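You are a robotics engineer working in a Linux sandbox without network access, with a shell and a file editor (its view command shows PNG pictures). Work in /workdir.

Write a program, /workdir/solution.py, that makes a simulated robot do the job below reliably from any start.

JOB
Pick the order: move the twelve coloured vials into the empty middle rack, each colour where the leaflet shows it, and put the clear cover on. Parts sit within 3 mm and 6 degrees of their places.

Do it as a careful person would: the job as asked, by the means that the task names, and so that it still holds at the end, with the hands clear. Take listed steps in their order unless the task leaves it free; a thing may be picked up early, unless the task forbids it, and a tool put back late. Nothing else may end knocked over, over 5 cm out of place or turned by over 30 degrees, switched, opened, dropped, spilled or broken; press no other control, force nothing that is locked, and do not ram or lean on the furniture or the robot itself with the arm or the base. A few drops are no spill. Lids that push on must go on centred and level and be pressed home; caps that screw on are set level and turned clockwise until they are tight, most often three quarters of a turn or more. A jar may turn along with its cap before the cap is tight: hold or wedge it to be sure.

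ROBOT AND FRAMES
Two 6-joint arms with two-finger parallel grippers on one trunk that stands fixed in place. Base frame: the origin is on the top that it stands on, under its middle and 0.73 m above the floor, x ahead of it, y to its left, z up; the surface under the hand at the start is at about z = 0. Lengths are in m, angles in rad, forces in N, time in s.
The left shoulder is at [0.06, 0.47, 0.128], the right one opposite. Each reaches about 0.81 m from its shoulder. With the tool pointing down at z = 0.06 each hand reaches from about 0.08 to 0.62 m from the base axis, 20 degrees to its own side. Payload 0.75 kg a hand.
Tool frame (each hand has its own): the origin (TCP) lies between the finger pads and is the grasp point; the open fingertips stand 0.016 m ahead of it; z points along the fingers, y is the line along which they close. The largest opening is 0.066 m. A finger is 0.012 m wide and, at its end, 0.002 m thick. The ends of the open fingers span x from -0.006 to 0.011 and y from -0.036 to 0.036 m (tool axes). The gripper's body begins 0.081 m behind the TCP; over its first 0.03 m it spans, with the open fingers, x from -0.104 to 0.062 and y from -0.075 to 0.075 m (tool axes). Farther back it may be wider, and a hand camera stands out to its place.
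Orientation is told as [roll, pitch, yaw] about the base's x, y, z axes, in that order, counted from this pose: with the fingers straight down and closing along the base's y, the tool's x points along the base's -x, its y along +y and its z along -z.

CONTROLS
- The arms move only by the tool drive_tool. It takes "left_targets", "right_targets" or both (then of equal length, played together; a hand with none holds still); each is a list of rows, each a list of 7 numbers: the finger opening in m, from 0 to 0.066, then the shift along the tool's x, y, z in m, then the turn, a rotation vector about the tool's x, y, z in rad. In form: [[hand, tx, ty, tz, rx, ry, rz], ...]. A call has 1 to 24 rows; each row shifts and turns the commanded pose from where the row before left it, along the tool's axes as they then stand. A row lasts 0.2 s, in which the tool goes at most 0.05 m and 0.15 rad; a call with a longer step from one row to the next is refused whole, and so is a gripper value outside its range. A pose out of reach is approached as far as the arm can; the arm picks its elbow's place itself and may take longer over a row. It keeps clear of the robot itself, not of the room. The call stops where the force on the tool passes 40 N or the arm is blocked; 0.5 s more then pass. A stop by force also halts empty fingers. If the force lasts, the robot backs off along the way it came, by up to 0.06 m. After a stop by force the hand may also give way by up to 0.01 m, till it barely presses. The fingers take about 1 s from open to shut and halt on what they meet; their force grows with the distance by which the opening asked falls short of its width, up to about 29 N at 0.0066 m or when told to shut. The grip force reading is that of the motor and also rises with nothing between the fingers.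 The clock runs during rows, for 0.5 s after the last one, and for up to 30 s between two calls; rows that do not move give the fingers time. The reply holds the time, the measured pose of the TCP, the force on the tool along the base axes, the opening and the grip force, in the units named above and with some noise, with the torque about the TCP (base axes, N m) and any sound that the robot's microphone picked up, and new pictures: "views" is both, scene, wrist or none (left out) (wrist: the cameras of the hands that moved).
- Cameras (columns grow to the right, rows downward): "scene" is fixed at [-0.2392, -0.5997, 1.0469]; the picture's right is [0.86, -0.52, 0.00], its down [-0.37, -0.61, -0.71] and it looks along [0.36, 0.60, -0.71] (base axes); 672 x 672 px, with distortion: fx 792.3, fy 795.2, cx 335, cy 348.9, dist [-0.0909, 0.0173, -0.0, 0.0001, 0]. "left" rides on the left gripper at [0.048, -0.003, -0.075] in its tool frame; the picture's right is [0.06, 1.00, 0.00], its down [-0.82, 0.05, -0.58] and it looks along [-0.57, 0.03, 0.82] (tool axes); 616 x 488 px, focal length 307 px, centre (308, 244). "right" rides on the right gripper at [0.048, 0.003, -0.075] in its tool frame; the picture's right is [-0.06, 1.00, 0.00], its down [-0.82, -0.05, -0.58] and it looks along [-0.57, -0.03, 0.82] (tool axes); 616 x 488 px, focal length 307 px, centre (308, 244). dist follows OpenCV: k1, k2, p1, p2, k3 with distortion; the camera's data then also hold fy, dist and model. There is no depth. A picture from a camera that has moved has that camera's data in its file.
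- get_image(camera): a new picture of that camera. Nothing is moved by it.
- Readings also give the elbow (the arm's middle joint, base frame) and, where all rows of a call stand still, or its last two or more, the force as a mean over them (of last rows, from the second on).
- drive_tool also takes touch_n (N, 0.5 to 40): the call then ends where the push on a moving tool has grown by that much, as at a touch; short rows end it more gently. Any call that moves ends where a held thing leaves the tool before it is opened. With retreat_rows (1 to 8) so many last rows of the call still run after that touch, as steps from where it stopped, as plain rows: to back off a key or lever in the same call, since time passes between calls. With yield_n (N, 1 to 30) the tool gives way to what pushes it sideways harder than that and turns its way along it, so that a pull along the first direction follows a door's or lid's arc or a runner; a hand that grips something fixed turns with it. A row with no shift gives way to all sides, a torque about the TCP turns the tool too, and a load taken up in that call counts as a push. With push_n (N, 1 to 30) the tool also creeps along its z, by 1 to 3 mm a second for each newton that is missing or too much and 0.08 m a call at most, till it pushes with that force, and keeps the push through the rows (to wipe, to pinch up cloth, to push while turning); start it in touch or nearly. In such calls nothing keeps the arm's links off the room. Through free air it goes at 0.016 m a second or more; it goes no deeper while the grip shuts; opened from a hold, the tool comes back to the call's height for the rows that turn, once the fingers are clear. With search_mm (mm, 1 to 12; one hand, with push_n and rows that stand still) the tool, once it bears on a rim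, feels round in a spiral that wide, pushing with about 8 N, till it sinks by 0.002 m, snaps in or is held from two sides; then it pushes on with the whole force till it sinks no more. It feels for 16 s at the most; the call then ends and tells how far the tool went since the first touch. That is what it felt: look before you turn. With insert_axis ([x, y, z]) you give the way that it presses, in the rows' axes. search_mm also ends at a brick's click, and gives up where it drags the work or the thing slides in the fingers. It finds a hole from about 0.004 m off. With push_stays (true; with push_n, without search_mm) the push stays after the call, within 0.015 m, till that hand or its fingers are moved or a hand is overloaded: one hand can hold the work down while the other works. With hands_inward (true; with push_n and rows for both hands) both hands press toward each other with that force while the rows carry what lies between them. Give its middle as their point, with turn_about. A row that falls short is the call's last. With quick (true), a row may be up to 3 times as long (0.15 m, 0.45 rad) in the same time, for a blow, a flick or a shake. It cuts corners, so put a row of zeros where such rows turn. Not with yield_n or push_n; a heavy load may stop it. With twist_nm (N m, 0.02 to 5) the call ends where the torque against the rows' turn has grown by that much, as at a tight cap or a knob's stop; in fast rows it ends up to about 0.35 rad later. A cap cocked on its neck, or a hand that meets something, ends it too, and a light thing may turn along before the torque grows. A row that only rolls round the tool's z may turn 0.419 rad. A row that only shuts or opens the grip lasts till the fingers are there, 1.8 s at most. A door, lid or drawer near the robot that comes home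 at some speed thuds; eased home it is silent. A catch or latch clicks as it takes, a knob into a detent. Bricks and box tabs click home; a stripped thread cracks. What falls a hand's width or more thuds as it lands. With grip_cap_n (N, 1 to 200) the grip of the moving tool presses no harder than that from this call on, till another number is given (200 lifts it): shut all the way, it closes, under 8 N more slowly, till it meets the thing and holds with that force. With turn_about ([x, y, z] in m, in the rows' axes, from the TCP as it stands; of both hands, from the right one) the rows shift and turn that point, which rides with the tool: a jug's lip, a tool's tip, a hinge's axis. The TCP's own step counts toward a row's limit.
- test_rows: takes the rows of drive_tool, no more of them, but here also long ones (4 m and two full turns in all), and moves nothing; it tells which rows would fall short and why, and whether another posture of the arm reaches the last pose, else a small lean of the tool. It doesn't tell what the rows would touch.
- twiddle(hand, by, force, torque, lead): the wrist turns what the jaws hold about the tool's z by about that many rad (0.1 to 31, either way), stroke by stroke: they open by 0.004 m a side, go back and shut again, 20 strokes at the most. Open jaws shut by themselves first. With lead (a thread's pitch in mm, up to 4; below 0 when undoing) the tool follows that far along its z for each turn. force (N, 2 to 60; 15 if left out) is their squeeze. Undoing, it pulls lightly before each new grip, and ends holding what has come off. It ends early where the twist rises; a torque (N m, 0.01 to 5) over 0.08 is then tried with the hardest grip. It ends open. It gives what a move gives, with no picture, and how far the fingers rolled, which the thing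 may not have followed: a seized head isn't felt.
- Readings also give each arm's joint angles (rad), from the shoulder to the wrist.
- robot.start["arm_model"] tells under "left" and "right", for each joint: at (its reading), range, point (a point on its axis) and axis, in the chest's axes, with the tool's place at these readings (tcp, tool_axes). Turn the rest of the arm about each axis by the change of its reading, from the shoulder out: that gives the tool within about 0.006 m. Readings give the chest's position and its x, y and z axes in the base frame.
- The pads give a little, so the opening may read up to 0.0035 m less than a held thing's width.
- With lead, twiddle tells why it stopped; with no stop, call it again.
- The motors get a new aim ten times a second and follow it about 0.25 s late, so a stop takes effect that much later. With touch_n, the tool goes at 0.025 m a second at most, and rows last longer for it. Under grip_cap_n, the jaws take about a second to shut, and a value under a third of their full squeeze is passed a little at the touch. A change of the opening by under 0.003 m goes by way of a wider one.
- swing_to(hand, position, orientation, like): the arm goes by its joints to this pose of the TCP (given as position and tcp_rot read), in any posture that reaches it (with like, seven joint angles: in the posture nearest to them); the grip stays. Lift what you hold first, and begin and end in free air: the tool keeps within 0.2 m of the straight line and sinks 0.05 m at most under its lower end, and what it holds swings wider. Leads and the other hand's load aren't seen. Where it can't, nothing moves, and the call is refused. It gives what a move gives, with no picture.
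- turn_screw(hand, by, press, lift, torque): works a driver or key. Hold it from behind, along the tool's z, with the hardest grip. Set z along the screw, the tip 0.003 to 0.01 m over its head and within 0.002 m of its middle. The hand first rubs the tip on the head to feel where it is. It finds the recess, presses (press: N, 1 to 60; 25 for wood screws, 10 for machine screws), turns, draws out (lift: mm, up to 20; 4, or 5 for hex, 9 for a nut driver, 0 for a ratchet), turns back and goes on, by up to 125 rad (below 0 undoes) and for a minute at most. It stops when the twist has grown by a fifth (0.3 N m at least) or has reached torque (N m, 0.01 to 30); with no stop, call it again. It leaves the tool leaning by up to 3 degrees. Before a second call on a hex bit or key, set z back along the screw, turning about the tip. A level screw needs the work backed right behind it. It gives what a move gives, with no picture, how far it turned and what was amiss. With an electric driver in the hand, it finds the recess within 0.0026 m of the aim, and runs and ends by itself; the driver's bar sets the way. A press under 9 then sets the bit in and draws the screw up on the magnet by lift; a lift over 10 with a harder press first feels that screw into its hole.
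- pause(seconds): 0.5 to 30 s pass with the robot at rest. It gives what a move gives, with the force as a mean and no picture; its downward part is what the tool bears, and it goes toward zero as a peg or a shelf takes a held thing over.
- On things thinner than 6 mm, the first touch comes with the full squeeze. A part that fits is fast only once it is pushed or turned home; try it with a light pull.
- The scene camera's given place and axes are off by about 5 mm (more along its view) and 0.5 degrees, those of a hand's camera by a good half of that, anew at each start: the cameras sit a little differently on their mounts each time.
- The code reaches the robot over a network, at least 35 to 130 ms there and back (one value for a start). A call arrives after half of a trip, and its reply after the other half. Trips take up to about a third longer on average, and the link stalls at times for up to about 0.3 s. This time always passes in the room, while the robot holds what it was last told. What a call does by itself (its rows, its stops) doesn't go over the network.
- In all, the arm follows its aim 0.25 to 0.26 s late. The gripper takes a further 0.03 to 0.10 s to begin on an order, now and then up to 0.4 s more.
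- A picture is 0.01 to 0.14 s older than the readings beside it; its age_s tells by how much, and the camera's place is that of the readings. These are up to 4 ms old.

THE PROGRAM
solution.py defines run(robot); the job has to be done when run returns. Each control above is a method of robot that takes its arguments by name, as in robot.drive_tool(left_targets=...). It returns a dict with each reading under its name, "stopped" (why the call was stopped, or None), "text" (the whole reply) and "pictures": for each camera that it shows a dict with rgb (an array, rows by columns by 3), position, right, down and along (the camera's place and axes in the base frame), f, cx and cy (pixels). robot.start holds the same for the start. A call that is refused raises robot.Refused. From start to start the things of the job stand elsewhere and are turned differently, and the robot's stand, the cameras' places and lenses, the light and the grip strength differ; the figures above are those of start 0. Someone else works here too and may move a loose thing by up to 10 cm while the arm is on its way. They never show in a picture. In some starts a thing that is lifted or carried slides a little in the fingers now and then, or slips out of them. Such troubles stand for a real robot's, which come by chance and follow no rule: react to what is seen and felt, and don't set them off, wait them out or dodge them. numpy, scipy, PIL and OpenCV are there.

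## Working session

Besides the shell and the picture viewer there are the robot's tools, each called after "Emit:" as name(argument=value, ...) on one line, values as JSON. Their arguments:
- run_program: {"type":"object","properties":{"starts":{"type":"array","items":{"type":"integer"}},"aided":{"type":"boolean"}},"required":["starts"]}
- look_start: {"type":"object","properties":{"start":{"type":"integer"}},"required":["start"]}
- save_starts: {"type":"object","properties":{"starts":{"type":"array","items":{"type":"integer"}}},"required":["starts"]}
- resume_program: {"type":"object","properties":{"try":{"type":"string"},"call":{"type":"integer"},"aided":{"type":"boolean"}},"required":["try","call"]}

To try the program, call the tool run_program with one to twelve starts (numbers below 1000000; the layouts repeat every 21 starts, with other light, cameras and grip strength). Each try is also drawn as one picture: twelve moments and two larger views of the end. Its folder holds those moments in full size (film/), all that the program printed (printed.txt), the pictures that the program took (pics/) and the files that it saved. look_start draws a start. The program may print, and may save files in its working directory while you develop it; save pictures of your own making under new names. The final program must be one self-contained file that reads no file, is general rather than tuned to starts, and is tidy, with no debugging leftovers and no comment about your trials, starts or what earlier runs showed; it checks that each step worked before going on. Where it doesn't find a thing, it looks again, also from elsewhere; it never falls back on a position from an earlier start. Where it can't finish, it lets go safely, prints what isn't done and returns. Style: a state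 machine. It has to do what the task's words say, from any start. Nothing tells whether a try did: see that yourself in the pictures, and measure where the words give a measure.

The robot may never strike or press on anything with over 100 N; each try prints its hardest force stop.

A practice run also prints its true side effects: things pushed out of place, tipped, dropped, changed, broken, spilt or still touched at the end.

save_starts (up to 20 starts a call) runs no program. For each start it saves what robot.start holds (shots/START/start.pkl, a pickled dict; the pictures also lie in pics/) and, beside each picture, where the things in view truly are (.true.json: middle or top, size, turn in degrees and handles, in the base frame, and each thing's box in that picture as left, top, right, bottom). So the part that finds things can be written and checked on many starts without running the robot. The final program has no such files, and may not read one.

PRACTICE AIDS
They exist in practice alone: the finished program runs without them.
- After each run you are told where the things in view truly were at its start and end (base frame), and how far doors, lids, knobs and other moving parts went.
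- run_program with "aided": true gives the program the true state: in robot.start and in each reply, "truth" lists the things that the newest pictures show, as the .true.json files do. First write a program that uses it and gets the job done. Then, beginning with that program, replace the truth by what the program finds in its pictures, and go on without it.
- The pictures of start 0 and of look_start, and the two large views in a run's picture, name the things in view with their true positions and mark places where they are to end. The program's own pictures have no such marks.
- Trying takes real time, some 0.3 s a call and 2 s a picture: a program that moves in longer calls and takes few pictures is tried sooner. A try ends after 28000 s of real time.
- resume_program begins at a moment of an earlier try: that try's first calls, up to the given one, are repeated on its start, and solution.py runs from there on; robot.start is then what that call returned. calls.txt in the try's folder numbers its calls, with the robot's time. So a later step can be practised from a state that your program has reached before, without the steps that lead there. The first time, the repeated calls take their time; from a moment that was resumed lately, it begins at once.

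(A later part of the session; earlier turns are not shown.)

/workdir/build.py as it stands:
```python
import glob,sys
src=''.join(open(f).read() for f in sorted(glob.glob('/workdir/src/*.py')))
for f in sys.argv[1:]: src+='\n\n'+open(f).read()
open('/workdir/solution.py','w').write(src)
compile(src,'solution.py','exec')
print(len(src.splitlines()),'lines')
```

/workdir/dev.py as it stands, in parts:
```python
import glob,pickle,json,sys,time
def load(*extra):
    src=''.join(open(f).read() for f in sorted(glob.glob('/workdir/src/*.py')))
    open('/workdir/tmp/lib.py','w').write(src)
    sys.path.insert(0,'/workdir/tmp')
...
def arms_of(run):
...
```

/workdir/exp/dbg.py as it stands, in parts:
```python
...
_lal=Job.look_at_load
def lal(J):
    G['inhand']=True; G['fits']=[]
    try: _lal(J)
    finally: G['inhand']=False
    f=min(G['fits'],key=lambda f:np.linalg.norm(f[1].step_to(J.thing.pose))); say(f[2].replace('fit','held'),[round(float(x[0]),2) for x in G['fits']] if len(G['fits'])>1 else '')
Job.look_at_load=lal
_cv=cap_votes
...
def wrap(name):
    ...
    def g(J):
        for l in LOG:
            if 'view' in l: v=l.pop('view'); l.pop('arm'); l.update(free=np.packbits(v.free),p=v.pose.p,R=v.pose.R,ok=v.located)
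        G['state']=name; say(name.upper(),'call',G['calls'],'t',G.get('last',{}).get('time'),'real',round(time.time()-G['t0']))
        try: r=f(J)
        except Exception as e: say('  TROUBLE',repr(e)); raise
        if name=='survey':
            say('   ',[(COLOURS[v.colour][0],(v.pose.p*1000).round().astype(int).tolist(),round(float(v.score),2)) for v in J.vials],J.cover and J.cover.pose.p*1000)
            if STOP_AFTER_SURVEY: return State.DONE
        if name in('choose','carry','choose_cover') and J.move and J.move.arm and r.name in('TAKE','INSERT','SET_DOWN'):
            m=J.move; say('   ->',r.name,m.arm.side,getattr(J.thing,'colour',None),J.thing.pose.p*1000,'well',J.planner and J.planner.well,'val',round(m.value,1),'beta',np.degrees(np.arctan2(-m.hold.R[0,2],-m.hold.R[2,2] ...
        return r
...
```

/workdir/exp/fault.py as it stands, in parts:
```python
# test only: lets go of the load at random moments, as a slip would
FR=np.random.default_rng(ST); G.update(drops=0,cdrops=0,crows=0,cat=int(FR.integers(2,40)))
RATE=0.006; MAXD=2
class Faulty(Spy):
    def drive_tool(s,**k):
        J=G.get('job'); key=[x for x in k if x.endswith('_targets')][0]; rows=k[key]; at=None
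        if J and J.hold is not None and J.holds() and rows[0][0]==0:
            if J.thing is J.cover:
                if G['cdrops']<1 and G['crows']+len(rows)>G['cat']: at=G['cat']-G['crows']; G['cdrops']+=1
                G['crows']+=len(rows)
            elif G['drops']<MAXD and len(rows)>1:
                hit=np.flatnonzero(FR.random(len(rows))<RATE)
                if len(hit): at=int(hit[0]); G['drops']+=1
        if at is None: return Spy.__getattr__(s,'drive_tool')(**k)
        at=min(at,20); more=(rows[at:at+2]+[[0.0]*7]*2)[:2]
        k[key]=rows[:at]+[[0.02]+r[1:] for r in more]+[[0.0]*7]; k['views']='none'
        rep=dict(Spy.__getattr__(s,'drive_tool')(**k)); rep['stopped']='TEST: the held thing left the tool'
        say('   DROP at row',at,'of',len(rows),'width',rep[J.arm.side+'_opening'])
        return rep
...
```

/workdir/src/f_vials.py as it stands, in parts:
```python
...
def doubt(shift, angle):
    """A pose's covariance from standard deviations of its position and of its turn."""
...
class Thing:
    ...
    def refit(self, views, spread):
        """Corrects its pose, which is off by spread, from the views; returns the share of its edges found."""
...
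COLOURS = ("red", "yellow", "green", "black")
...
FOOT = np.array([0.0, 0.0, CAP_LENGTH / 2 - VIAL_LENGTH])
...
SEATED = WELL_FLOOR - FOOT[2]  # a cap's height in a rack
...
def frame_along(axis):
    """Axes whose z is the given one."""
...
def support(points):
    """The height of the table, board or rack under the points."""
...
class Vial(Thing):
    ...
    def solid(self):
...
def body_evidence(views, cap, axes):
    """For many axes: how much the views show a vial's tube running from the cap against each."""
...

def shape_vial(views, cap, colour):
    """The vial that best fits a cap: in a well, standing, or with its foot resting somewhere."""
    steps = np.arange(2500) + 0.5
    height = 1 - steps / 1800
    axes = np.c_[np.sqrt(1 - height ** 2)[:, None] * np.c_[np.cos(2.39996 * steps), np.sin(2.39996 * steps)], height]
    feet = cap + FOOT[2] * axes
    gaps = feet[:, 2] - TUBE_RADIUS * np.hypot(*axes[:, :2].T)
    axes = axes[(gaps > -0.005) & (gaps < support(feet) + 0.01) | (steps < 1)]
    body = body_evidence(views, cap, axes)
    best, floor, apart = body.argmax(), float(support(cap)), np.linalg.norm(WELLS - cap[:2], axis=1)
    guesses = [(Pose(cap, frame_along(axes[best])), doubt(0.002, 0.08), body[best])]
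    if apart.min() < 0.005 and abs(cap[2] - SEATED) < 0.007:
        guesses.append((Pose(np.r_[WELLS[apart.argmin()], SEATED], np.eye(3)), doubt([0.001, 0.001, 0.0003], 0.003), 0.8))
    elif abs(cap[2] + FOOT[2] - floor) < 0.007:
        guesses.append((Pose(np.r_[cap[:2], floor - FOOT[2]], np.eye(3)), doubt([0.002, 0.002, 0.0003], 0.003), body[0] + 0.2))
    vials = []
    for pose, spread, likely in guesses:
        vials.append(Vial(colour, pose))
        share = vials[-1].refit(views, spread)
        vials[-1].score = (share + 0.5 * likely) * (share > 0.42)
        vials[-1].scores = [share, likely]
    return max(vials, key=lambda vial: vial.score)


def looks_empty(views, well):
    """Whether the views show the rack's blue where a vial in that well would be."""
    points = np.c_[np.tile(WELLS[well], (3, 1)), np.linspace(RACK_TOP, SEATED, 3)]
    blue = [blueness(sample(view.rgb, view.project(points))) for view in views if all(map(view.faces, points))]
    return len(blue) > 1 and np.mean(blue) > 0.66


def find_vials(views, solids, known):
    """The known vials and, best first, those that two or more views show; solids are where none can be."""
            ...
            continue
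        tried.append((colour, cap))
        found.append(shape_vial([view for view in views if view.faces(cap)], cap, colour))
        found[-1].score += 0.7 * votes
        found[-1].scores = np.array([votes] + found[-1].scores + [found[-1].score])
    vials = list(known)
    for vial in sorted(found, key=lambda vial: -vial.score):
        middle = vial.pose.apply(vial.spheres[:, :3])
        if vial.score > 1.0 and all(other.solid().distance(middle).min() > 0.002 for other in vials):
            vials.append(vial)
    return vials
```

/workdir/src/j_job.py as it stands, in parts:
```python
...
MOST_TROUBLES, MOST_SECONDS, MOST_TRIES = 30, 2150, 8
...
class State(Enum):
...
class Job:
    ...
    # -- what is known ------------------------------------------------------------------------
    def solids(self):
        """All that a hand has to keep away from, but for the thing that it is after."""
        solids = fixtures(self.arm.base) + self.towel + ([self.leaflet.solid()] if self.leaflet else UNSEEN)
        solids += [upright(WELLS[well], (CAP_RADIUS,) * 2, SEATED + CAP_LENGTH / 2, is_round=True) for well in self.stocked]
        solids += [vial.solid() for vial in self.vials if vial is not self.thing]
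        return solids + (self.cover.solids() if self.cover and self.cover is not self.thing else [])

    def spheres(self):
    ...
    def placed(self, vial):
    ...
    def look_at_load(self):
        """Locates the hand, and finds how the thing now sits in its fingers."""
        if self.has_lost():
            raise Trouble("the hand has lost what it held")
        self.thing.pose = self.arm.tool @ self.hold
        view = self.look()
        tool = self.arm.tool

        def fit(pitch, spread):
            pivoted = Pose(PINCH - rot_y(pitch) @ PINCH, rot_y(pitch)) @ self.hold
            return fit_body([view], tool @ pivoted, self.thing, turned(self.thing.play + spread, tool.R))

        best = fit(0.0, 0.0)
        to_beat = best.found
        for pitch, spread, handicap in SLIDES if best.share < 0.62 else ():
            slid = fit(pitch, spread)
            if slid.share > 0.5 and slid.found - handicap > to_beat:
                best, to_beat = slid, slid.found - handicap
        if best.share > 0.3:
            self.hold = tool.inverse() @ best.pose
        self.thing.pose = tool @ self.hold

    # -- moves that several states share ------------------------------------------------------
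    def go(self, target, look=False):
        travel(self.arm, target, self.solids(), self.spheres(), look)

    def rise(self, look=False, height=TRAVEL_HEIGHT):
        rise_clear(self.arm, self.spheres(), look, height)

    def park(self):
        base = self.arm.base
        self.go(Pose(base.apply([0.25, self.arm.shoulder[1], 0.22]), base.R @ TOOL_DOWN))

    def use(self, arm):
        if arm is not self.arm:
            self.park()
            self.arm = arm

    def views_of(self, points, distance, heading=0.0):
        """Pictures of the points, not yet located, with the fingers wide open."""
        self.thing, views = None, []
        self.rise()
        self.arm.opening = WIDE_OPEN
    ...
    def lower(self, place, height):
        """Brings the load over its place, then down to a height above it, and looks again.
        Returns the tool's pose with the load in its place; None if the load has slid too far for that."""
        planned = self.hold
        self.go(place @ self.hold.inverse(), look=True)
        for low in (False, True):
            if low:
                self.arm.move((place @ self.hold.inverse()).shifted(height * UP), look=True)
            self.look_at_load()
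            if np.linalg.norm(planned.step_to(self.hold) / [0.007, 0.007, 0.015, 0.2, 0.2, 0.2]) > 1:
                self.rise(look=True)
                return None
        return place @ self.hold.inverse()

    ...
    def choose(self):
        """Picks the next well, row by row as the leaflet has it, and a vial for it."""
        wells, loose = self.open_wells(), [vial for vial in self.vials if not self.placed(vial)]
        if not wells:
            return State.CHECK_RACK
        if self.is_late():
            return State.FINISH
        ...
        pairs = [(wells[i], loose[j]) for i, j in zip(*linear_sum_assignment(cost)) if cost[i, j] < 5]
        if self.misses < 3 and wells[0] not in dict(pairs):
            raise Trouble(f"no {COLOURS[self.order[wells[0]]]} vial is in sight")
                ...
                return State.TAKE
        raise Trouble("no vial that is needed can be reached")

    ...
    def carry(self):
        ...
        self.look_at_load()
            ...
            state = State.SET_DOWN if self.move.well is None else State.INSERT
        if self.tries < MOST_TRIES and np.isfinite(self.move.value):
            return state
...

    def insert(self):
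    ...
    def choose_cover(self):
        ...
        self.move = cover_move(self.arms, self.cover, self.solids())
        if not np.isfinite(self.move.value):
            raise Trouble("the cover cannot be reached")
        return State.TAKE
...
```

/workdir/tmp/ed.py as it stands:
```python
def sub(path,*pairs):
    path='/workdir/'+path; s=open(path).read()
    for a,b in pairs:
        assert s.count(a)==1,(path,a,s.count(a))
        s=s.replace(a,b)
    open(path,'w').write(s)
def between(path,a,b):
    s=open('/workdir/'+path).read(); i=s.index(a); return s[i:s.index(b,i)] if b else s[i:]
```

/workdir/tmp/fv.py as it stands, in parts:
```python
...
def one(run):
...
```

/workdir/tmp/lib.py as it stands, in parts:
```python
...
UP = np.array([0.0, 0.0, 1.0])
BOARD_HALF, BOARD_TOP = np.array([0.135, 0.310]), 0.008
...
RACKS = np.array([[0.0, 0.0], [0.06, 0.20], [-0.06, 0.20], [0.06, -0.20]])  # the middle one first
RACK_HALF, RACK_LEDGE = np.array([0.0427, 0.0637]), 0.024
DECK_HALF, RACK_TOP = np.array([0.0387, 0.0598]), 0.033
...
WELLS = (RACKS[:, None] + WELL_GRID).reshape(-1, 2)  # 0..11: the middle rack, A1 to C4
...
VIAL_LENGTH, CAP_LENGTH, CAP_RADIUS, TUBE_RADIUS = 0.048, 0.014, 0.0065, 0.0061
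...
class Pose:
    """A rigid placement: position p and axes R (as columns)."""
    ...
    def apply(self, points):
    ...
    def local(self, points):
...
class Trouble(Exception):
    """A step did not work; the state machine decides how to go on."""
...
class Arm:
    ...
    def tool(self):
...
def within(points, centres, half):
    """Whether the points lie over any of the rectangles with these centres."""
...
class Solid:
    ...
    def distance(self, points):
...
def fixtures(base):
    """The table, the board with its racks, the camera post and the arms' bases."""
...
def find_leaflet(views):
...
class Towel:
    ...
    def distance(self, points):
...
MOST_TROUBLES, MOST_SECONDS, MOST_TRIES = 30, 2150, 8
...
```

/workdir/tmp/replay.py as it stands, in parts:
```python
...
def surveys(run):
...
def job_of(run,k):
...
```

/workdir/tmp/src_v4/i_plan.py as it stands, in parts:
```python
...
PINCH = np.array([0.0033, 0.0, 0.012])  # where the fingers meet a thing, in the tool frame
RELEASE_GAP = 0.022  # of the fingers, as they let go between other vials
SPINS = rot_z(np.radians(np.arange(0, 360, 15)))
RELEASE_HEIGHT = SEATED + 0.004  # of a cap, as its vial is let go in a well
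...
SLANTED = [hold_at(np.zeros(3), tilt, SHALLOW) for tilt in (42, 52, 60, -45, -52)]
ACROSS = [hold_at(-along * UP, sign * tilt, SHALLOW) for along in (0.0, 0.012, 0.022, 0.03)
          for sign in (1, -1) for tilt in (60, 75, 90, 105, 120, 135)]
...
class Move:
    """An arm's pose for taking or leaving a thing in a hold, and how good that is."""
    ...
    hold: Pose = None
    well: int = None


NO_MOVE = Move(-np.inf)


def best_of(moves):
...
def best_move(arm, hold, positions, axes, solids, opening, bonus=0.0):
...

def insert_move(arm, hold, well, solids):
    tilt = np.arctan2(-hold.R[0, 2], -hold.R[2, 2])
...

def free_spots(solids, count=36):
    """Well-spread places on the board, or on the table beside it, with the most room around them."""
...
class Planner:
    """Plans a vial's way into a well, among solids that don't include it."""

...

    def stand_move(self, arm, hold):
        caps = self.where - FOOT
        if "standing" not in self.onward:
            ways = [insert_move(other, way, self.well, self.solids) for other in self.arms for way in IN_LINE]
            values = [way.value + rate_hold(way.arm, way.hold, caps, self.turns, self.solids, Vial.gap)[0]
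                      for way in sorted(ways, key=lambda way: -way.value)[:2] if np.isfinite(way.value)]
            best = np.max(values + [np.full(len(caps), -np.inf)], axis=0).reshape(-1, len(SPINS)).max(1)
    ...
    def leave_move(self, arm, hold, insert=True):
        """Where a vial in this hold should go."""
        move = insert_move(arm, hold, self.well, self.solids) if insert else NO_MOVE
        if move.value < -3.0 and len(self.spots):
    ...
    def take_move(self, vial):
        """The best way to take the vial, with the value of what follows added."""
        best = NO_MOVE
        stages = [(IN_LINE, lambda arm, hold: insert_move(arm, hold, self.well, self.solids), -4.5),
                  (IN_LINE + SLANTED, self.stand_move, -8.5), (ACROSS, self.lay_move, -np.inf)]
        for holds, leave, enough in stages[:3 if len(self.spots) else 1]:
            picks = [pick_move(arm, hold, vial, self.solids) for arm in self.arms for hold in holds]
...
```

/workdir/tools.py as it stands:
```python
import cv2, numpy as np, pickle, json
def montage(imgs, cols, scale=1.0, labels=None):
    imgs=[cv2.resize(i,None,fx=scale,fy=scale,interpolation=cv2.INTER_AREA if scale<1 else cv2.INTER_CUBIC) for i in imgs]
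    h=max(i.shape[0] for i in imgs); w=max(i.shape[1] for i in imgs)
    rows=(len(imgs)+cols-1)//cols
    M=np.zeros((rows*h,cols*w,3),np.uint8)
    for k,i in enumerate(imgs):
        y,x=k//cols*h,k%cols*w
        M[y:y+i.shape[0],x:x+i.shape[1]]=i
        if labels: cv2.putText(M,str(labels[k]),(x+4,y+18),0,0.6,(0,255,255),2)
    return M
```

View /workdir/tmp/show.png

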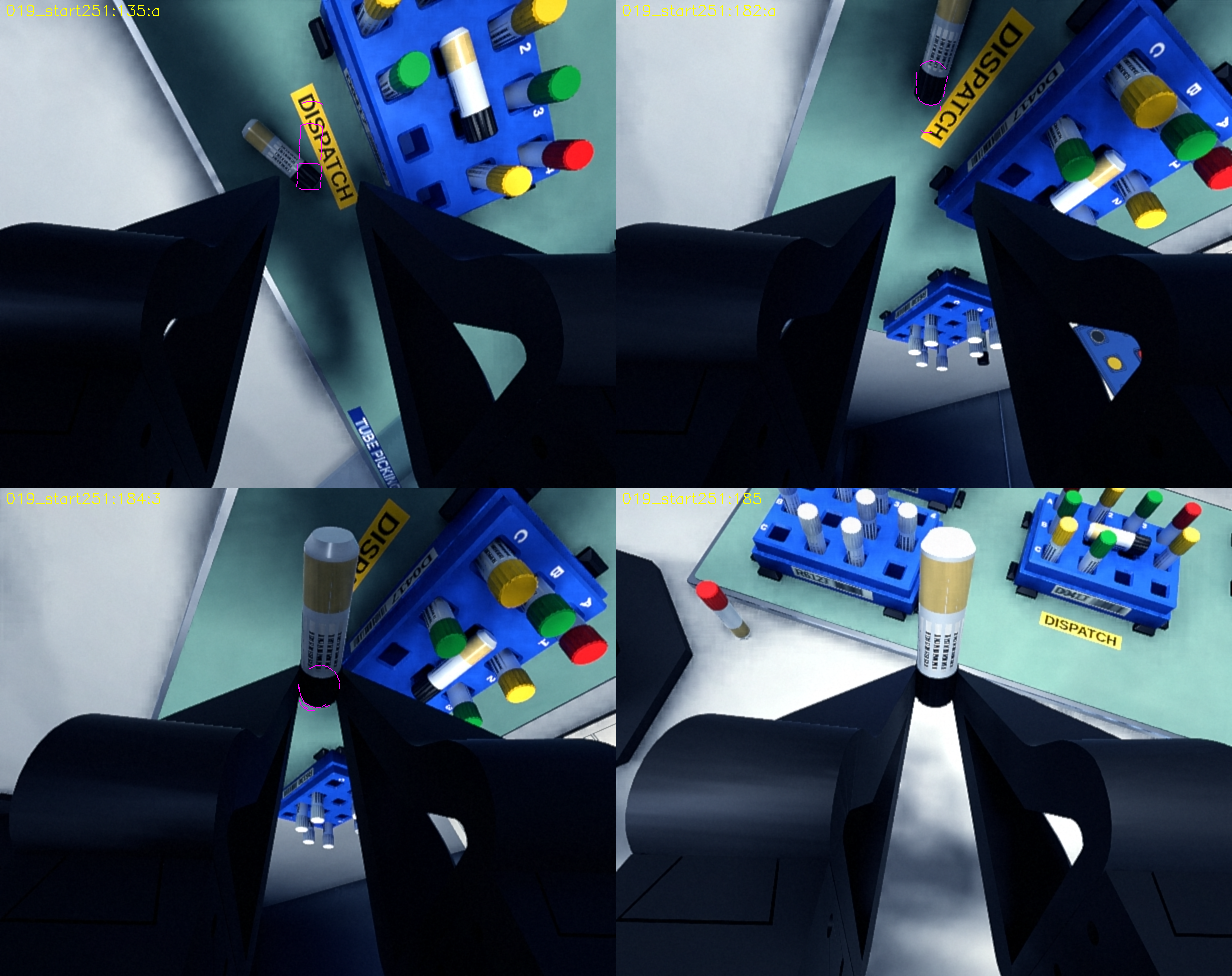

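```bash
cd /workdir && cat tmp/fv.py; cat > tmp/e1.py <<'EOF'
import sys; sys.path.insert(0,'/workdir/tmp')
from ed import *
sub('src/f_vials.py',
(between('src/f_vials.py','    axes = axes[(gaps > -0.005)','    if apart.min() < 0.005 and abs(cap[2] - SEATED)'),
'''    axes = axes[(gaps > np.minimum(support(feet), BOARD_TOP) - 0.006) & (gaps < support(feet) + 0.01) | (steps < 1)]
    body = body_evidence(views, cap, axes)
    guesses, floor, apart = [], float(support(cap)), np.linalg.norm(WELLS - cap[:2], axis=1)
    for k in np.argsort(-body):
        if len(guesses) < 4 and body[k] >= 0.4 * body.max() and all(axes[k] @ pose.R[:, 2] < 0.9 for pose, _, _ in guesses):
            guesses.append((Pose(cap, frame_along(axes[k])), doubt(0.002, 0.08), body[k]))
'''))
sub('src/i_plan.py',
('''    """Plans a vial's way into a well, among solids that don't include it."""''',
 '''    """Plans a vial's way into a well or, if the well is None, just aside; among solids that don't include it."""'''),
('''            ways = [insert_move(other, way, self.well, self.solids) for other in self.arms for way in IN_LINE]
''','''            ways = [Move(0.0, other, None, way) if self.well is None else self.insert_move(other, way)
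                    for way in IN_LINE for other in self.arms]
'''),
(between('src/i_plan.py','def insert_move(arm','def free_spots'),''),
('''    def stand_move(self, arm, hold):
''','''    def insert_move(self, arm, hold):
        tilt = np.arctan2(-hold.R[0, 2], -hold.R[2, 2])
        if self.well is None or not -0.2 < tilt < 0.66 or hold.local(PINCH)[2] < -0.012:
            return NO_MOVE
        way_in = np.r_[WELLS[self.well], RACK_TOP + 0.012] + np.arange(5)[:, None] * 0.01 * UP
        if min(solid.distance(way_in).min() for solid in self.solids) < 0.008:
            return NO_MOVE
        move = best_move(arm, hold, np.r_[WELLS[self.well], RELEASE_HEIGHT], SPINS, self.solids, RELEASE_GAP, -abs(tilt))
        move.well = self.well
        return move

    def stand_move(self, arm, hold):
'''),
("insert_move(arm, hold, self.well, self.solids) if insert","self.insert_move(arm, hold) if insert"),
('''        stages = [(IN_LINE, lambda arm, hold: insert_move(arm, hold, self.well, self.solids), -4.5),
                  (IN_LINE + SLANTED, self.stand_move, -8.5), (ACROSS, self.lay_move, -np.inf)]
''','''        stages = [(IN_LINE, self.insert_move, -4.5), (IN_LINE + SLANTED, self.stand_move, -8.5),
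                  (ACROSS, self.lay_move, -np.inf)]
'''),
('''    well: int = None

''','''    well: int = None

    def __bool__(self):
        return bool(np.isfinite(self.value))

'''),
("[:2] if np.isfinite(way.value)]","[:2] if way]"))
sub('src/j_job.py',
('''    def solids(self):
        """All that a hand has to keep away from, but for the thing that it is after."""
''','''    def solids(self, without=()):
        """All that a hand has to keep away from, but for the thing that it is after."""
'''),
("for vial in self.vials if vial is not self.thing]","for vial in self.vials if vial is not self.thing and vial not in without]"),
('''        """Locates the hand, and finds how the thing now sits in its fingers."""''',
 '''        """Locates the hand and finds how the thing now sits in its fingers; False if the picture doesn't tell."""'''),
('''        self.thing.pose = tool @ self.hold

''','''        self.thing.pose = tool @ self.hold
        return best.share > 0.3

    def plan(self, vial, well, without=()):
        """Plans the vial's way into the well, or aside; tells whether there is one."""
        self.thing = vial
        self.planner = Planner(self.arms, well, self.solids(without))
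        self.move = self.planner.take_move(vial)
        return bool(self.move)

    def plan_room(self, vial, well):
        """Plans to stand aside one of the few vials that keep the fingers from this one."""
        apart = {other: vial.solid().distance(other.pose.p) for other in self.vials if other is not vial}
        in_the_way = sorted((other for other in apart if apart[other] < 0.045), key=apart.get)
        if not self.plan(vial, well, in_the_way):
            return False
        for other in in_the_way[::-1]:
            if self.plan(vial, well, set(in_the_way) - {other}):
                in_the_way.remove(other)
        return any(self.plan(other, None) for other in in_the_way)

'''),
('''        """Picks the next well, row by row as the leaflet has it, and a vial for it."""''',
 '''        """Picks the next well, row by row as the leaflet has it, and a vial for it; first one that has fallen on the rack."""'''),
(between('src/j_job.py','        if self.misses < 3 and wells[0] not in dict(pairs):','        raise Trouble("no vial that is needed'),
'''        for well, vial in pairs:
            if within(vial.pose.apply(vial.spheres[:, :3]), RACKS[0], RACK_HALF).any():
                if self.plan(vial, well) or self.plan_room(vial, well):
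                    return State.TAKE
        if self.misses < 3 and wells[0] not in dict(pairs):
            raise Trouble(f"no {COLOURS[self.order[wells[0]]]} vial is in sight")
        if any(self.plan(vial, well) for well, vial in pairs):
            return State.TAKE
'''),
('''        self.look_at_load()
        self.tries += 1
''','''        self.tries += 1 if self.look_at_load() else MOST_TRIES
'''),
("self.tries < MOST_TRIES and np.isfinite(self.move.value):","self.tries < MOST_TRIES and self.move:"),
("        if not np.isfinite(self.move.value):\n            raise Trouble(\"the cover cannot","        if not self.move:\n            raise Trouble(\"the cover cannot"))
sub('exp/dbg.py',("    try: _lal(J)\n","    try: r=_lal(J)\n"),("if len(G['fits'])>1 else '')\n","if len(G['fits'])>1 else ''); return r\n"),
("and J.move and J.move.arm and","and J.move is not None and J.move.arm and"))
EOF
python3 tmp/e1.py; cat > tmp/rp2.py <<'EOF'
import sys; sys.path.insert(0,'/workdir'); sys.path.insert(0,'/workdir/tmp')
from replay import *
for a in sys.argv[1:]:
    run,k=a.split(':'); J,n=job_of(run,int(k)); J.misses=5; print(run,k,[(COLOURS[v.colour],v.pose.p*1000,v.axis,round(float(v.score),2)) for v in J.vials if not J.placed(v)])
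    for step in range(6):
        t=time.time()
        try: s=J.choose()
        except Trouble as e: print('  ',e); break
        v=J.thing; print('  ',s,COLOURS[v.colour],v.pose.p*1000,'well',J.planner.well,J.move.arm.side,round(J.move.value,1),'beta',np.degrees(np.arctan2(-J.move.hold.R[0,2],-J.move.hold.R[2,2])).round(),'t',round(time.time()-t,1))
        if J.planner.well is not None: break
        m=J.planner.leave_move(J.move.arm,J.move.hold); v.pose=m.tool@m.hold
EOF
OMP_NUM_THREADS=1 python3 tmp/rp2.py 019_start243:5 019_start243:6 019_start245:3 019_start251:2 019_start251:3 019_start251:4 019_start251:8 019_start254:3
```

```text
import sys; sys.path.insert(0,'/workdir')
from dev import *
from multiprocessing import Pool
def one(run):
    cv2.setNumThreads(1)
    V=[v for v in load_views(run) if v.tag=='survey'][:22]; t0=time.time(); out=[]
    lf=find_leaflet(V); tw=[Towel(V)]; cov=find_cover(V,[])
    found=find_vials(V,fixtures(Pose(-board_true(start_of(run)),np.eye(3)))+[lf.solid()]+tw,[])
    pickle.dump((lf,tw,cov,found),open(f'/workdir/tmp/world_{run}.pkl','wb'))
    TT=truth(start_of(run)); T=[t for t in TT if 'vial' in t['name'] and 'white' not in t['name']]; tc=[t for t in TT if 'cover' in t['name']][0]
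    used=set(); good=[]
    out.append(f"{run} n={len(found)} {time.time()-t0:.0f}s loc {sum(v.located for v in V)} cover {None if cov is None else ((cov.pose.apply(UP*0.0295)-tc['p'])*1000,np.array(cov.debug))}")
    for t in T:
        c=[(np.linalg.norm(v.solid().pose.p-t['p']),i) for i,v in enumerate(found) if COLOURS[v.colour] in t['name']]
        d,i=min(c,default=(1,0))
        if d>0.012: out.append(f"  MISS {t['name']} {t['p']*1000} {t['tilt']} {round(d*1000)}"); continue
        used.add(i); v=found[i]; tilt=np.degrees(np.arccos(v.axis[2])); good.append(v.scores)
        if d>0.002 or abs(tilt-t['tilt'])>4 or v.score<1.4: out.append(f"  weak {t['name']} {t['p']*1000} {(v.solid().pose.p-t['p'])*1000} {t['tilt']} {round(tilt)} {v.scores}")
    for i,v in enumerate(found):
        if i not in used: out.append(f"  FALSE {COLOURS[v.colour]} {v.pose.p*1000} {v.axis} {v.scores}")
    return out,good
if __name__=='__main__':
  G=[]
  for out,good in Pool(2).imap(one,eval(sys.argv[1])): print('\n'.join(out)); G+=good
  print(np.percentile(G,[0,5,50],axis=0))
019_start243 5 [('black', array([ 74.18, 241.54,  38.87]), array([-0.39, -0.2 ,  0.9 ]), 1.24)]
   State.TAKE black [ 74.18 241.54  38.87] well 11 left -2.8 beta 30.0 t 0.1
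019_start243 6 [('black', array([ 73.08, 241.85,  40.08]), array([ 0.66, -0.75,  0.05]), 1.59)]
   State.TAKE black [ 73.08 241.85  40.08] well 11 left -10.2 beta 120.0 t 5.1
019_start245 3 [('yellow', array([-33.11, 244.76,  52.25]), array([-0., -0.,  1.]), 1.88), ('yellow', array([-6.48, 15.39, 39.9 ]), array([-1.  , -0.  ,  0.04]), 1.65), ('black', array([-86.96, 154.68,  51.85]), array([-0., -0.,  1.]), 1.74)]
   State.TAKE green [-0.31 45.12 51.99] well None left -2.8 beta -0.0 t 23.9
   State.TAKE yellow [-6.48 15.39 39.9 ] well 8 left -9.3 beta 90.0 t 3.7
019_start251 2 [('red', array([-157.95,  253.88,   40.97]), array([-0., -0.,  1.]), 1.59), ('yellow', array([-32.77, 244.86,  52.19]), array([0., 0., 1.]), 1.93), ('yellow', array([  39.33, -346.97,    7.29]), array([ 0.01, -0.99, -0.17]), 1.72), ('green', array([ 41.88, -81.36,  14.51]), array([0.15, 0.99, 0.03]), 1.93), ('black', array([-83.13,  -8.48,  14.53]), array([ 0.42, -0.91,  0.02]), 1.7), ('black', array([ 119.69, -212.25,   49.12]), array([ 0., -0.,  1.]), 1.64), ('black', array([  1.13, -18.28,  38.8 ]), array([ 0.02, -1.  , -0.01]), 1.61)]
   State.TAKE black [  1.13 -18.28  38.8 ] well 10 left -10.1 beta 90.0 t 2.6
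019_start251 3 [('red', array([-157.79,  253.87,   41.22]), array([0., 0., 1.]), 1.54), ('black', array([  1.41, -18.15,  39.01]), array([ 0.02, -1.  , -0.01]), 1.67), ('black', array([-83.15,  -8.1 ,  14.08]), array([ 0.42, -0.91, -0.  ]), 1.66), ('black', array([ 119.62, -212.24,   49.28]), array([0., 0., 1.]), 1.64)]
   State.TAKE green [ 27.14 -14.42  52.03] well None left -3.1 beta -0.0 t 36.1
   State.TAKE black [  1.41 -18.15  39.01] well 5 left -8.0 beta 90.0 t 5.9
019_start251 4 [('red', array([-157.64,  254.1 ,   41.1 ]), array([0., 0., 1.]), 1.54), ('black', array([  1.5 , -18.19,  39.28]), array([ 0.02, -1.  , -0.01]), 1.74), ('black', array([-84.76,  -5.65,  14.28]), array([ 0.29, -0.96,  0.01]), 1.7), ('black', array([ 119.82, -212.12,   49.16]), array([0., 0., 1.]), 1.63)]
   State.TAKE black [  1.5  -18.19  39.28] well 5 left -10.7 beta 90.0 t 2.7
019_start251 8 [('red', array([-157.87,  254.27,   41.19]), array([-0., -0.,  1.]), 1.61), ('black', array([-177.03,  114.74,    6.3 ]), array([-0.99, -0.17,  0.01]), 1.79), ('black', array([  1.23, -18.05,  39.09]), array([ 0.02, -1.  ,  0.  ]), 1.54)]
   State.TAKE black [  1.23 -18.05  39.09] well 10 left -10.3 beta 90.0 t 3.2
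019_start254 3 [('yellow', array([ 9.81, 13.56, 39.92]), array([ 0.27, -0.96,  0.03]), 1.66), ('green', array([-60.23, 215.35,  52.32]), array([-0., -0.,  1.]), 2.02), ('black', array([-86.75, 154.97,  52.1 ]), array([-0., -0.,  1.]), 1.82)]
   State.TAKE yellow [27.37 15.22 52.07] well None right -4.3 beta -0.0 t 29.4
   State.TAKE yellow [ 9.81 13.56 39.92] well 7 right -8.7 beta -90.0 t 5.2
```

```bash
cd /workdir && cat > tmp/e1.py <<'EOF'
import sys; sys.path.insert(0,'/workdir/tmp')
from ed import *
sub('src/f_vials.py',
(between('src/f_vials.py','    feet = cap + FOOT[2] * axes','    body = body_evidence(views, cap, axes)'),
'''    feet = cap + FOOT[2] * axes
    gaps = feet[:, 2] - TUBE_RADIUS * np.hypot(*axes[:, :2].T) - support(feet)
    through_well = within(cap - axes * (cap[2] - RACK_TOP) / np.maximum(axes[:, 2:], 0.1), WELLS, 0.004) & (axes[:, 2] > 0.8)
    axes = axes[((gaps > -0.006) | through_well) & (gaps < 0.01) | (steps < 1)]
'''))
EOF
python3 tmp/e1.py; export OMP_NUM_THREADS=1; python3 - <<'EOF'
import sys; sys.path.insert(0,'/workdir'); sys.path.insert(0,'/workdir/tmp')
from replay import *
run='019_start243'; S=surveys(run); J=arms_of(run); lf=find_leaflet(S[0])
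for V in S[2:]:
    f=find_vials(V,fixtures(J.arm.base)+[lf.solid()],[]); print(len(V),[(v.pose.p*1000,v.axis,v.scores) for v in f if v.well is None])
EOF
time python3 tmp/fv.py "NEW+RUNS" | grep -v "^01\|^00"
```

```text
Still running in the background as job /tmp/bash_jobs.1000/808d758aed5f (pid 4655).bash:  4659 Killed                     python3 - <<'EOF'
import sys; sys.path.insert(0,'/workdir'); sys.path.insert(0,'/workdir/tmp')
from replay import *
run='019_start243'; S=surveys(run); J=arms_of(run); lf=find_leaflet(S[0])
for V in S[2:]:
    f=find_vials(V,fixtures(J.arm.base)+[lf.solid()],[]); print(len(V),[(v.pose.p*1000,v.axis,v.scores) for v in f if v.well is None])
EOF
```

```bash
cd /workdir; J=/tmp/bash_jobs.1000/808d758aed5f; cat $J/rc 2>/dev/null; tail -30 $J/stdout; tail -5 $J/stderr | cut -c1-200; free -m; ps -eo pid,rss,etime,pcpu,cmd --sort=-rss | head -8 | cut -c1-150; grep -n "through_well" src/f_vials.py
```

```text
0
  weak black capped vial [-124.  162.   32.] [-0.11  0.14  0.32] 0 0 [0.45 0.82 0.52 1.4 ]
  weak red capped vial [-125.  244.   32.] [0.01 0.46 0.09] 0 0 [0.64 0.71 0.37 1.35]
  weak yellow capped vial [-33. 245.  35.] [0.37 0.21 0.16] 0 0 [0.66 0.51 0.8  1.37]
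  weak black capped vial [-124.  140.   32.] [-0.22 -0.31  0.13] 0 0 [0.52 0.71 0.43 1.29]
  FALSE yellow [ -93.23 -488.59    6.28] [ 0.    0.98 -0.22] [0.5  0.54 0.5  1.14]
  weak green capped vial [-159.  255.    6.] [-0.68 -0.08  2.22] 89 91 [0.77 0.93 0.8  1.87]
  MISS green capped vial [-109.  277.   32.] 0 208
  MISS red capped vial [-87. 245.  35.] 0 177
  weak black capped vial [ 158. -156.   15.] [ 2.17 -0.27 -1.9 ] 66 62 [0.71 0.92 0.8  1.82]
  weak red capped vial [  49. -300.   32.] [ 0.33 -0.32 -0.05] 0 0 [0.63 0.77 0.37 1.4 ]
  weak yellow capped vial [ 164. -194.    6.] [ 2.49 -0.76 -2.69] 89 90 [0.57 0.73 0.79 1.53]
  weak yellow capped vial [-33. 245.  35.] [0.29 0.06 0.05] 0 0 [0.54 0.61 0.8  1.38]
  MISS black capped vial [-117.  142.   32.] 0 205
  FALSE black [-142.87  155.88   21.57] [-0.02  0.02  1.  ] [0.59 0.46 0.31 1.03]
  MISS red capped vial [-117.  205.   32.] 0 246
  weak black capped vial [-159.  170.    6.] [ 0.1   1.23 -2.82] 89 96 [0.77 0.7  0.79 1.63]
[[0.43 0.51 0.31 1.29]
 [0.58 0.71 0.37 1.49]
 [0.8  0.85 0.73 1.71]]


real	2m13.147s
user	4m8.759s
sys	0m4.310s
               total        used        free      shared  buff/cache   available
Mem:            3984         276        3773          13         117        3708
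Swap:              0           0           0
  PID   RSS     ELAPSED %CPU CMD
    1 14068    08:49:13  0.5 /process_api --firecracker-init --addr 0.0.0.0:2024 --max-ws-buffer-size 32768 --block-local-connections --log-vsock-port
 4692  3960       00:00  0.0 ps -eo pid,rss,etime,pcpu,cmd --sort=-rss
  444  3700    08:49:09  0.0 bash /dev/fd/3
 4683  3436       00:00  0.0 bash /dev/fd/3
 4694  3372       00:00  0.0 cut -c1-150
 4693  3244       00:00  0.0 head -8
277:    through_well = within(cap - axes * (cap[2] - RACK_TOP) / np.maximum(axes[:, 2:], 0.1), WELLS, 0.004) & (axes[:, 2] > 0.8)
278:    axes = axes[((gaps > -0.006) | through_well) & (gaps < 0.01) | (steps < 1)]
```

```bash
cd /workdir && export OMP_NUM_THREADS=1; sed -i 's/^def load(\*extra):/import os\ndef load(*extra):/; s#glob.glob(.\/workdir\/src\/\*.py.)#glob.glob(os.environ.get("SRC","/workdir/src")+"/*.py")#' dev.py && head -6 dev.py; SRC=/workdir/tmp/src_v4 timeout 250 python3 tmp/fv.py "NEW+RUNS" > tmp/fv_old.txt; timeout 250 python3 tmp/fv.py "NEW+RUNS" > tmp/fv_new.txt; for f in old new; do echo == $f; awk '/^0/{r=$1} /MISS|FALSE/{print r,$0}' tmp/fv_$f.txt | cut -c1-130; tail -3 tmp/fv_$f.txt; done
```

```text
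import glob,pickle,json,sys,time
import os
def load(*extra):
    src=''.join(open(f).read() for f in sorted(glob.glob(os.environ.get("SRC","/workdir/src")+"/*.py")))
    open('/workdir/tmp/lib.py','w').write(src)
    sys.path.insert(0,'/workdir/tmp')
== old
011_start18   FALSE yellow [ -93.45 -488.69    5.91] [-0.01  0.98 -0.21] [0.5  0.52 0.5  1.12]
010_start8   MISS green capped vial [-109.  277.   32.] 0 209
010_start8   MISS red capped vial [-87. 245.  35.] 0 177
010_start15   MISS black capped vial [-117.  142.   32.] 0 205
010_start17   MISS red capped vial [-117.  205.   32.] 0 247
[[0.43 0.53 0.31 1.28]
 [0.58 0.7  0.36 1.47]
 [0.8  0.84 0.73 1.71]]
== new
011_start18   FALSE yellow [ -93.23 -488.59    6.28] [ 0.    0.98 -0.22] [0.5  0.54 0.5  1.14]
010_start8   MISS green capped vial [-109.  277.   32.] 0 208
010_start8   MISS red capped vial [-87. 245.  35.] 0 177
010_start15   MISS black capped vial [-117.  142.   32.] 0 205
010_start16   FALSE black [-142.87  155.88   21.57] [-0.02  0.02  1.  ] [0.59 0.46 0.31 1.03]
010_start17   MISS red capped vial [-117.  205.   32.] 0 246
[[0.43 0.51 0.31 1.29]
 [0.58 0.71 0.37 1.49]
 [0.8  0.85 0.73 1.71]]
```

```bash
cd /workdir && cat > tmp/e1.py <<'EOF'
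import sys; sys.path.insert(0,'/workdir/tmp')
from ed import *
sub('src/f_vials.py',
("    axes = axes[((gaps > -0.006) | through_well) & (gaps < 0.01) | (steps < 1)]\n",
 "    axes = np.concatenate([[UP], axes[((gaps > -0.006) | through_well) & (gaps < 0.01)]])\n"),
("    for k in np.argsort(-body):\n","    for k in 1 + np.argsort(-body[1:]):\n"),
("    vials = []\n    for pose, spread, likely","    vials = [Vial(colour, Pose(cap, np.eye(3)))]\n    vials[-1].scores = [0, 0]\n    for pose, spread, likely"))
EOF
python3 tmp/e1.py; export OMP_NUM_THREADS=1; cat > tmp/rp3.py <<'EOF'
import sys; sys.path.insert(0,'/workdir'); sys.path.insert(0,'/workdir/tmp')
from replay import *
run=sys.argv[1]; S=surveys(run); J=arms_of(run); lf=find_leaflet(S[0])
for V in S[int(sys.argv[2]):]:
    V=V[:32]; f=find_vials(V,fixtures(J.arm.base)+[lf.solid()],[]); print(len(V),[(COLOURS[v.colour],v.pose.p*1000,v.axis,v.scores) for v in f if v.well is None and v.pose.p[1]>-0.33],flush=True)
    for v in V: v.shades=None
EOF
timeout 400 python3 tmp/rp3.py 019_start243 2 | sed 's/array//g; s/  */ /g'
```

```text
32 [('black', ([ 73.09, 241.98, 39.88]), ([ 0.67, -0.75, 0.03]), ([0.7 , 0.91, 0.27, 1.54]))]
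32 [('black', ([ 73.06, 242.01, 40.01]), ([ 0.67, -0.75, 0.04]), ([0.63, 0.88, 0.27, 1.45]))]
32 [('yellow', ([ 9.8 , -51.04, 44.06]), ([0.07, 0.22, 0.97]), ([0.54, 0.46, 0.41, 1.04])), ('black', ([ 73.48, 241.79, 39.69]), ([-0.57, 0.82, -0.02]), ([0.62, 0.44, 0.28, 1.01]))]
32 [('black', ([ 73.68, 241.69, 39.77]), ([ 0.47, -0.85, 0.24]), ([0.62, 0.43, 0.45, 1.09]))]
32 [('black', ([ 73.08, 241.85, 40.08]), ([ 0.66, -0.75, 0.05]), ([0.67, 0.89, 0.46, 1.59]))]
32 [('black', ([ 73.55, 241.03, 40.85]), ([-0.77, -0.26, 0.58]), ([0.69, 0.47, 0.27, 1.09]))]
32 [('black', ([ 73.74, 241.9 , 38.82]), ([-0.07, -0.5 , 0.86]), ([0.65, 0.56, 0.32, 1.18]))]
32 [('black', ([ 74.05, 241.92, 38.78]), ([-0.16, -0.5 , 0.85]), ([0.68, 0.5 , 0.32, 1.14]))]
16 [('black', ([ 72.52, 242.15, 39.36]), ([ 0.07, -0.45, 0.89]), ([0.63, 0.48, 0.33, 1.08])), ('red', ([ -6.7 , -12.4 , 58.93]), ([-0.23, 0.04, 0.97]), ([0.56, 0.5 , 0.24, 1.01]))]
```

```bash
cd /workdir && cat > tmp/e1.py <<'EOF'
import sys; sys.path.insert(0,'/workdir/tmp')
from ed import *
sub('src/f_vials.py',
(between('src/f_vials.py','def shape_vial(views','def looks_empty'),
'''def vial_guesses(views, cap):
    """Poses of a vial with this cap, their doubt and how likely they are: in a well, standing, or with the
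    foot resting somewhere."""
    steps = np.arange(2500) + 0.5
    height = 1 - steps / 1800
    axes = np.c_[np.sqrt(1 - height ** 2)[:, None] * np.c_[np.cos(2.39996 * steps), np.sin(2.39996 * steps)], height]
    feet = cap + FOOT[2] * axes
    gaps = feet[:, 2] - TUBE_RADIUS * np.hypot(*axes[:, :2].T) - support(feet)
    through_well = within(cap - axes * (cap[2] - RACK_TOP) / np.maximum(axes[:, 2:], 0.1), WELLS, 0.004) & (height > 0.8)
    axes = axes[((gaps > -0.006) | through_well) & (gaps < 0.01)]
    floor, apart = float(support(cap)), np.linalg.norm(WELLS - cap[:2], axis=1)
    if apart.min() < 0.005 and abs(cap[2] - SEATED) < 0.007:
        yield Pose(np.r_[WELLS[apart.argmin()], SEATED], np.eye(3)), doubt([0.001, 0.001, 0.0003], 0.003), 0.8
    elif abs(cap[2] + FOOT[2] - floor) < 0.007:
        yield (Pose(np.r_[cap[:2], floor - FOOT[2]], np.eye(3)), doubt([0.002, 0.002, 0.0003], 0.003),
               body_evidence(views, cap, UP[None])[0] + 0.2)
    body = body_evidence(views, cap, axes) if len(axes) else np.zeros(0)
    while (body > 0.12).any():
        best = body.argmax()
        yield Pose(cap, frame_along(axes[best])), doubt(0.002, 0.1), body[best]
        body[axes @ axes[best] > 0.92] = 0


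def shape_vial(views, cap, colour):
    """The vial that best fits a cap."""
    best = Vial(colour, Pose(cap, np.eye(3)))
    best.scores = [0, 0]
    for pose, spread, likely in itertools.islice(vial_guesses(views, cap), 12):
        vial = Vial(colour, pose)
        share = vial.refit(views, spread)
        vial.score = (share + 0.5 * likely) * (share > 0.42)
        vial.scores = [share, likely]
        best = max(best, vial, key=lambda entry: entry.score)
        if share > 0.75:
            break
    return best


'''),
("        if vial.score > 1.0 and all(","        if vial.score > 1.15 and all("))
EOF
python3 tmp/e1.py; export OMP_NUM_THREADS=1; timeout 200 python3 tmp/rp3.py 019_start243 2 | sed 's/array//g; s/  */ /g'; timeout 370 python3 tmp/fv.py "NEW+RUNS" > tmp/fv_new.txt; awk '/^0/{r=$1} /MISS|FALSE/{print r,$0}' tmp/fv_new.txt | cut -c1-130; tail -3 tmp/fv_new.txt; grep -c weak tmp/fv_old.txt tmp/fv_new.txt; grep -o " [0-9]*s " tmp/fv_new.txt | tr -d '\n'
```

```text
32 [('black', ([ 73.18, 242.17, 39.55]), ([ 0.67, -0.74, 0.02]), ([0.7 , 0.89, 0.28, 1.52]))]
32 [('black', ([ 73.06, 242.01, 39.97]), ([ 0.67, -0.74, 0.04]), ([0.63, 0.88, 0.27, 1.45]))]
32 [('black', ([ 73.1 , 241.95, 39.83]), ([ 0.67, -0.74, 0.03]), ([0.62, 0.86, 0.25, 1.42]))]
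32 [('black', ([ 73.05, 241.92, 39.93]), ([ 0.67, -0.74, 0.03]), ([0.62, 0.88, 0.25, 1.43]))]
32 [('black', ([ 73.08, 241.93, 39.94]), ([ 0.66, -0.75, 0.04]), ([0.67, 0.89, 0.46, 1.59]))]
32 [('black', ([ 72.99, 242.01, 39.93]), ([ 0.67, -0.74, 0.03]), ([0.69, 0.86, 0.22, 1.46]))]
32 [('black', ([ 73.11, 241.94, 39.78]), ([ 0.67, -0.74, 0.03]), ([0.65, 0.89, 0.25, 1.47]))]
32 [('black', ([ 74.48, 241.29, 39.34]), ([-0.61, -0.13, 0.78]), ([0.68, 0.6 , 0.2 , 1.18]))]
16 [('black', ([ 73.01, 241.87, 40.08]), ([ 0.67, -0.74, 0.05]), ([0.63, 0.81, 0.28, 1.39]))]
010_start8   MISS green capped vial [-109.  277.   32.] 0 208
010_start8   MISS red capped vial [-87. 245.  35.] 0 177
010_start15   MISS black capped vial [-117.  142.   32.] 0 205
010_start17   MISS red capped vial [-117.  205.   32.] 0 246
[[0.43 0.51 0.29 1.28]
 [0.58 0.71 0.36 1.48]
 [0.8  0.84 0.73 1.69]]
tmp/fv_old.txt:14
tmp/fv_new.txt:10
 16s  15s  14s  13s  16s  15s  13s  13s  11s  15s  8s  7s  7s  7s  7s  8s  7s  8s  7s  6s  8s  7s  7s 
```

```bash
cd /workdir && cat > tmp/e1.py <<'EOF'
import sys; sys.path.insert(0,'/workdir/tmp')
from ed import *
sub('exp/fault.py',
("RATE=0.006; MAXD=2","RATE=0.006; MAXD=2; MAXC=3; MOST_TROUBLES=11"),
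("if G['cdrops']<1 and G['crows']+len(rows)>G['cat']: at=G['cat']-G['crows']; G['cdrops']+=1\n                G['crows']+=len(rows)",
 "if G['cdrops']<MAXC and G['crows']+len(rows)>G['cat']: at=G['cat']-G['crows']; G.update(cdrops=G['cdrops']+1,crows=0,cat=int(FR.integers(4,32)))\n                else: G['crows']+=len(rows)"),
("cat=int(FR.integers(2,40)))\nRATE","cat=int(FR.integers(2,40))%28+4)\nRATE"))
EOF
python3 tmp/e1.py; python3 build.py exp/dbg.py exp/fault.py
```

```text
2018 lines
```

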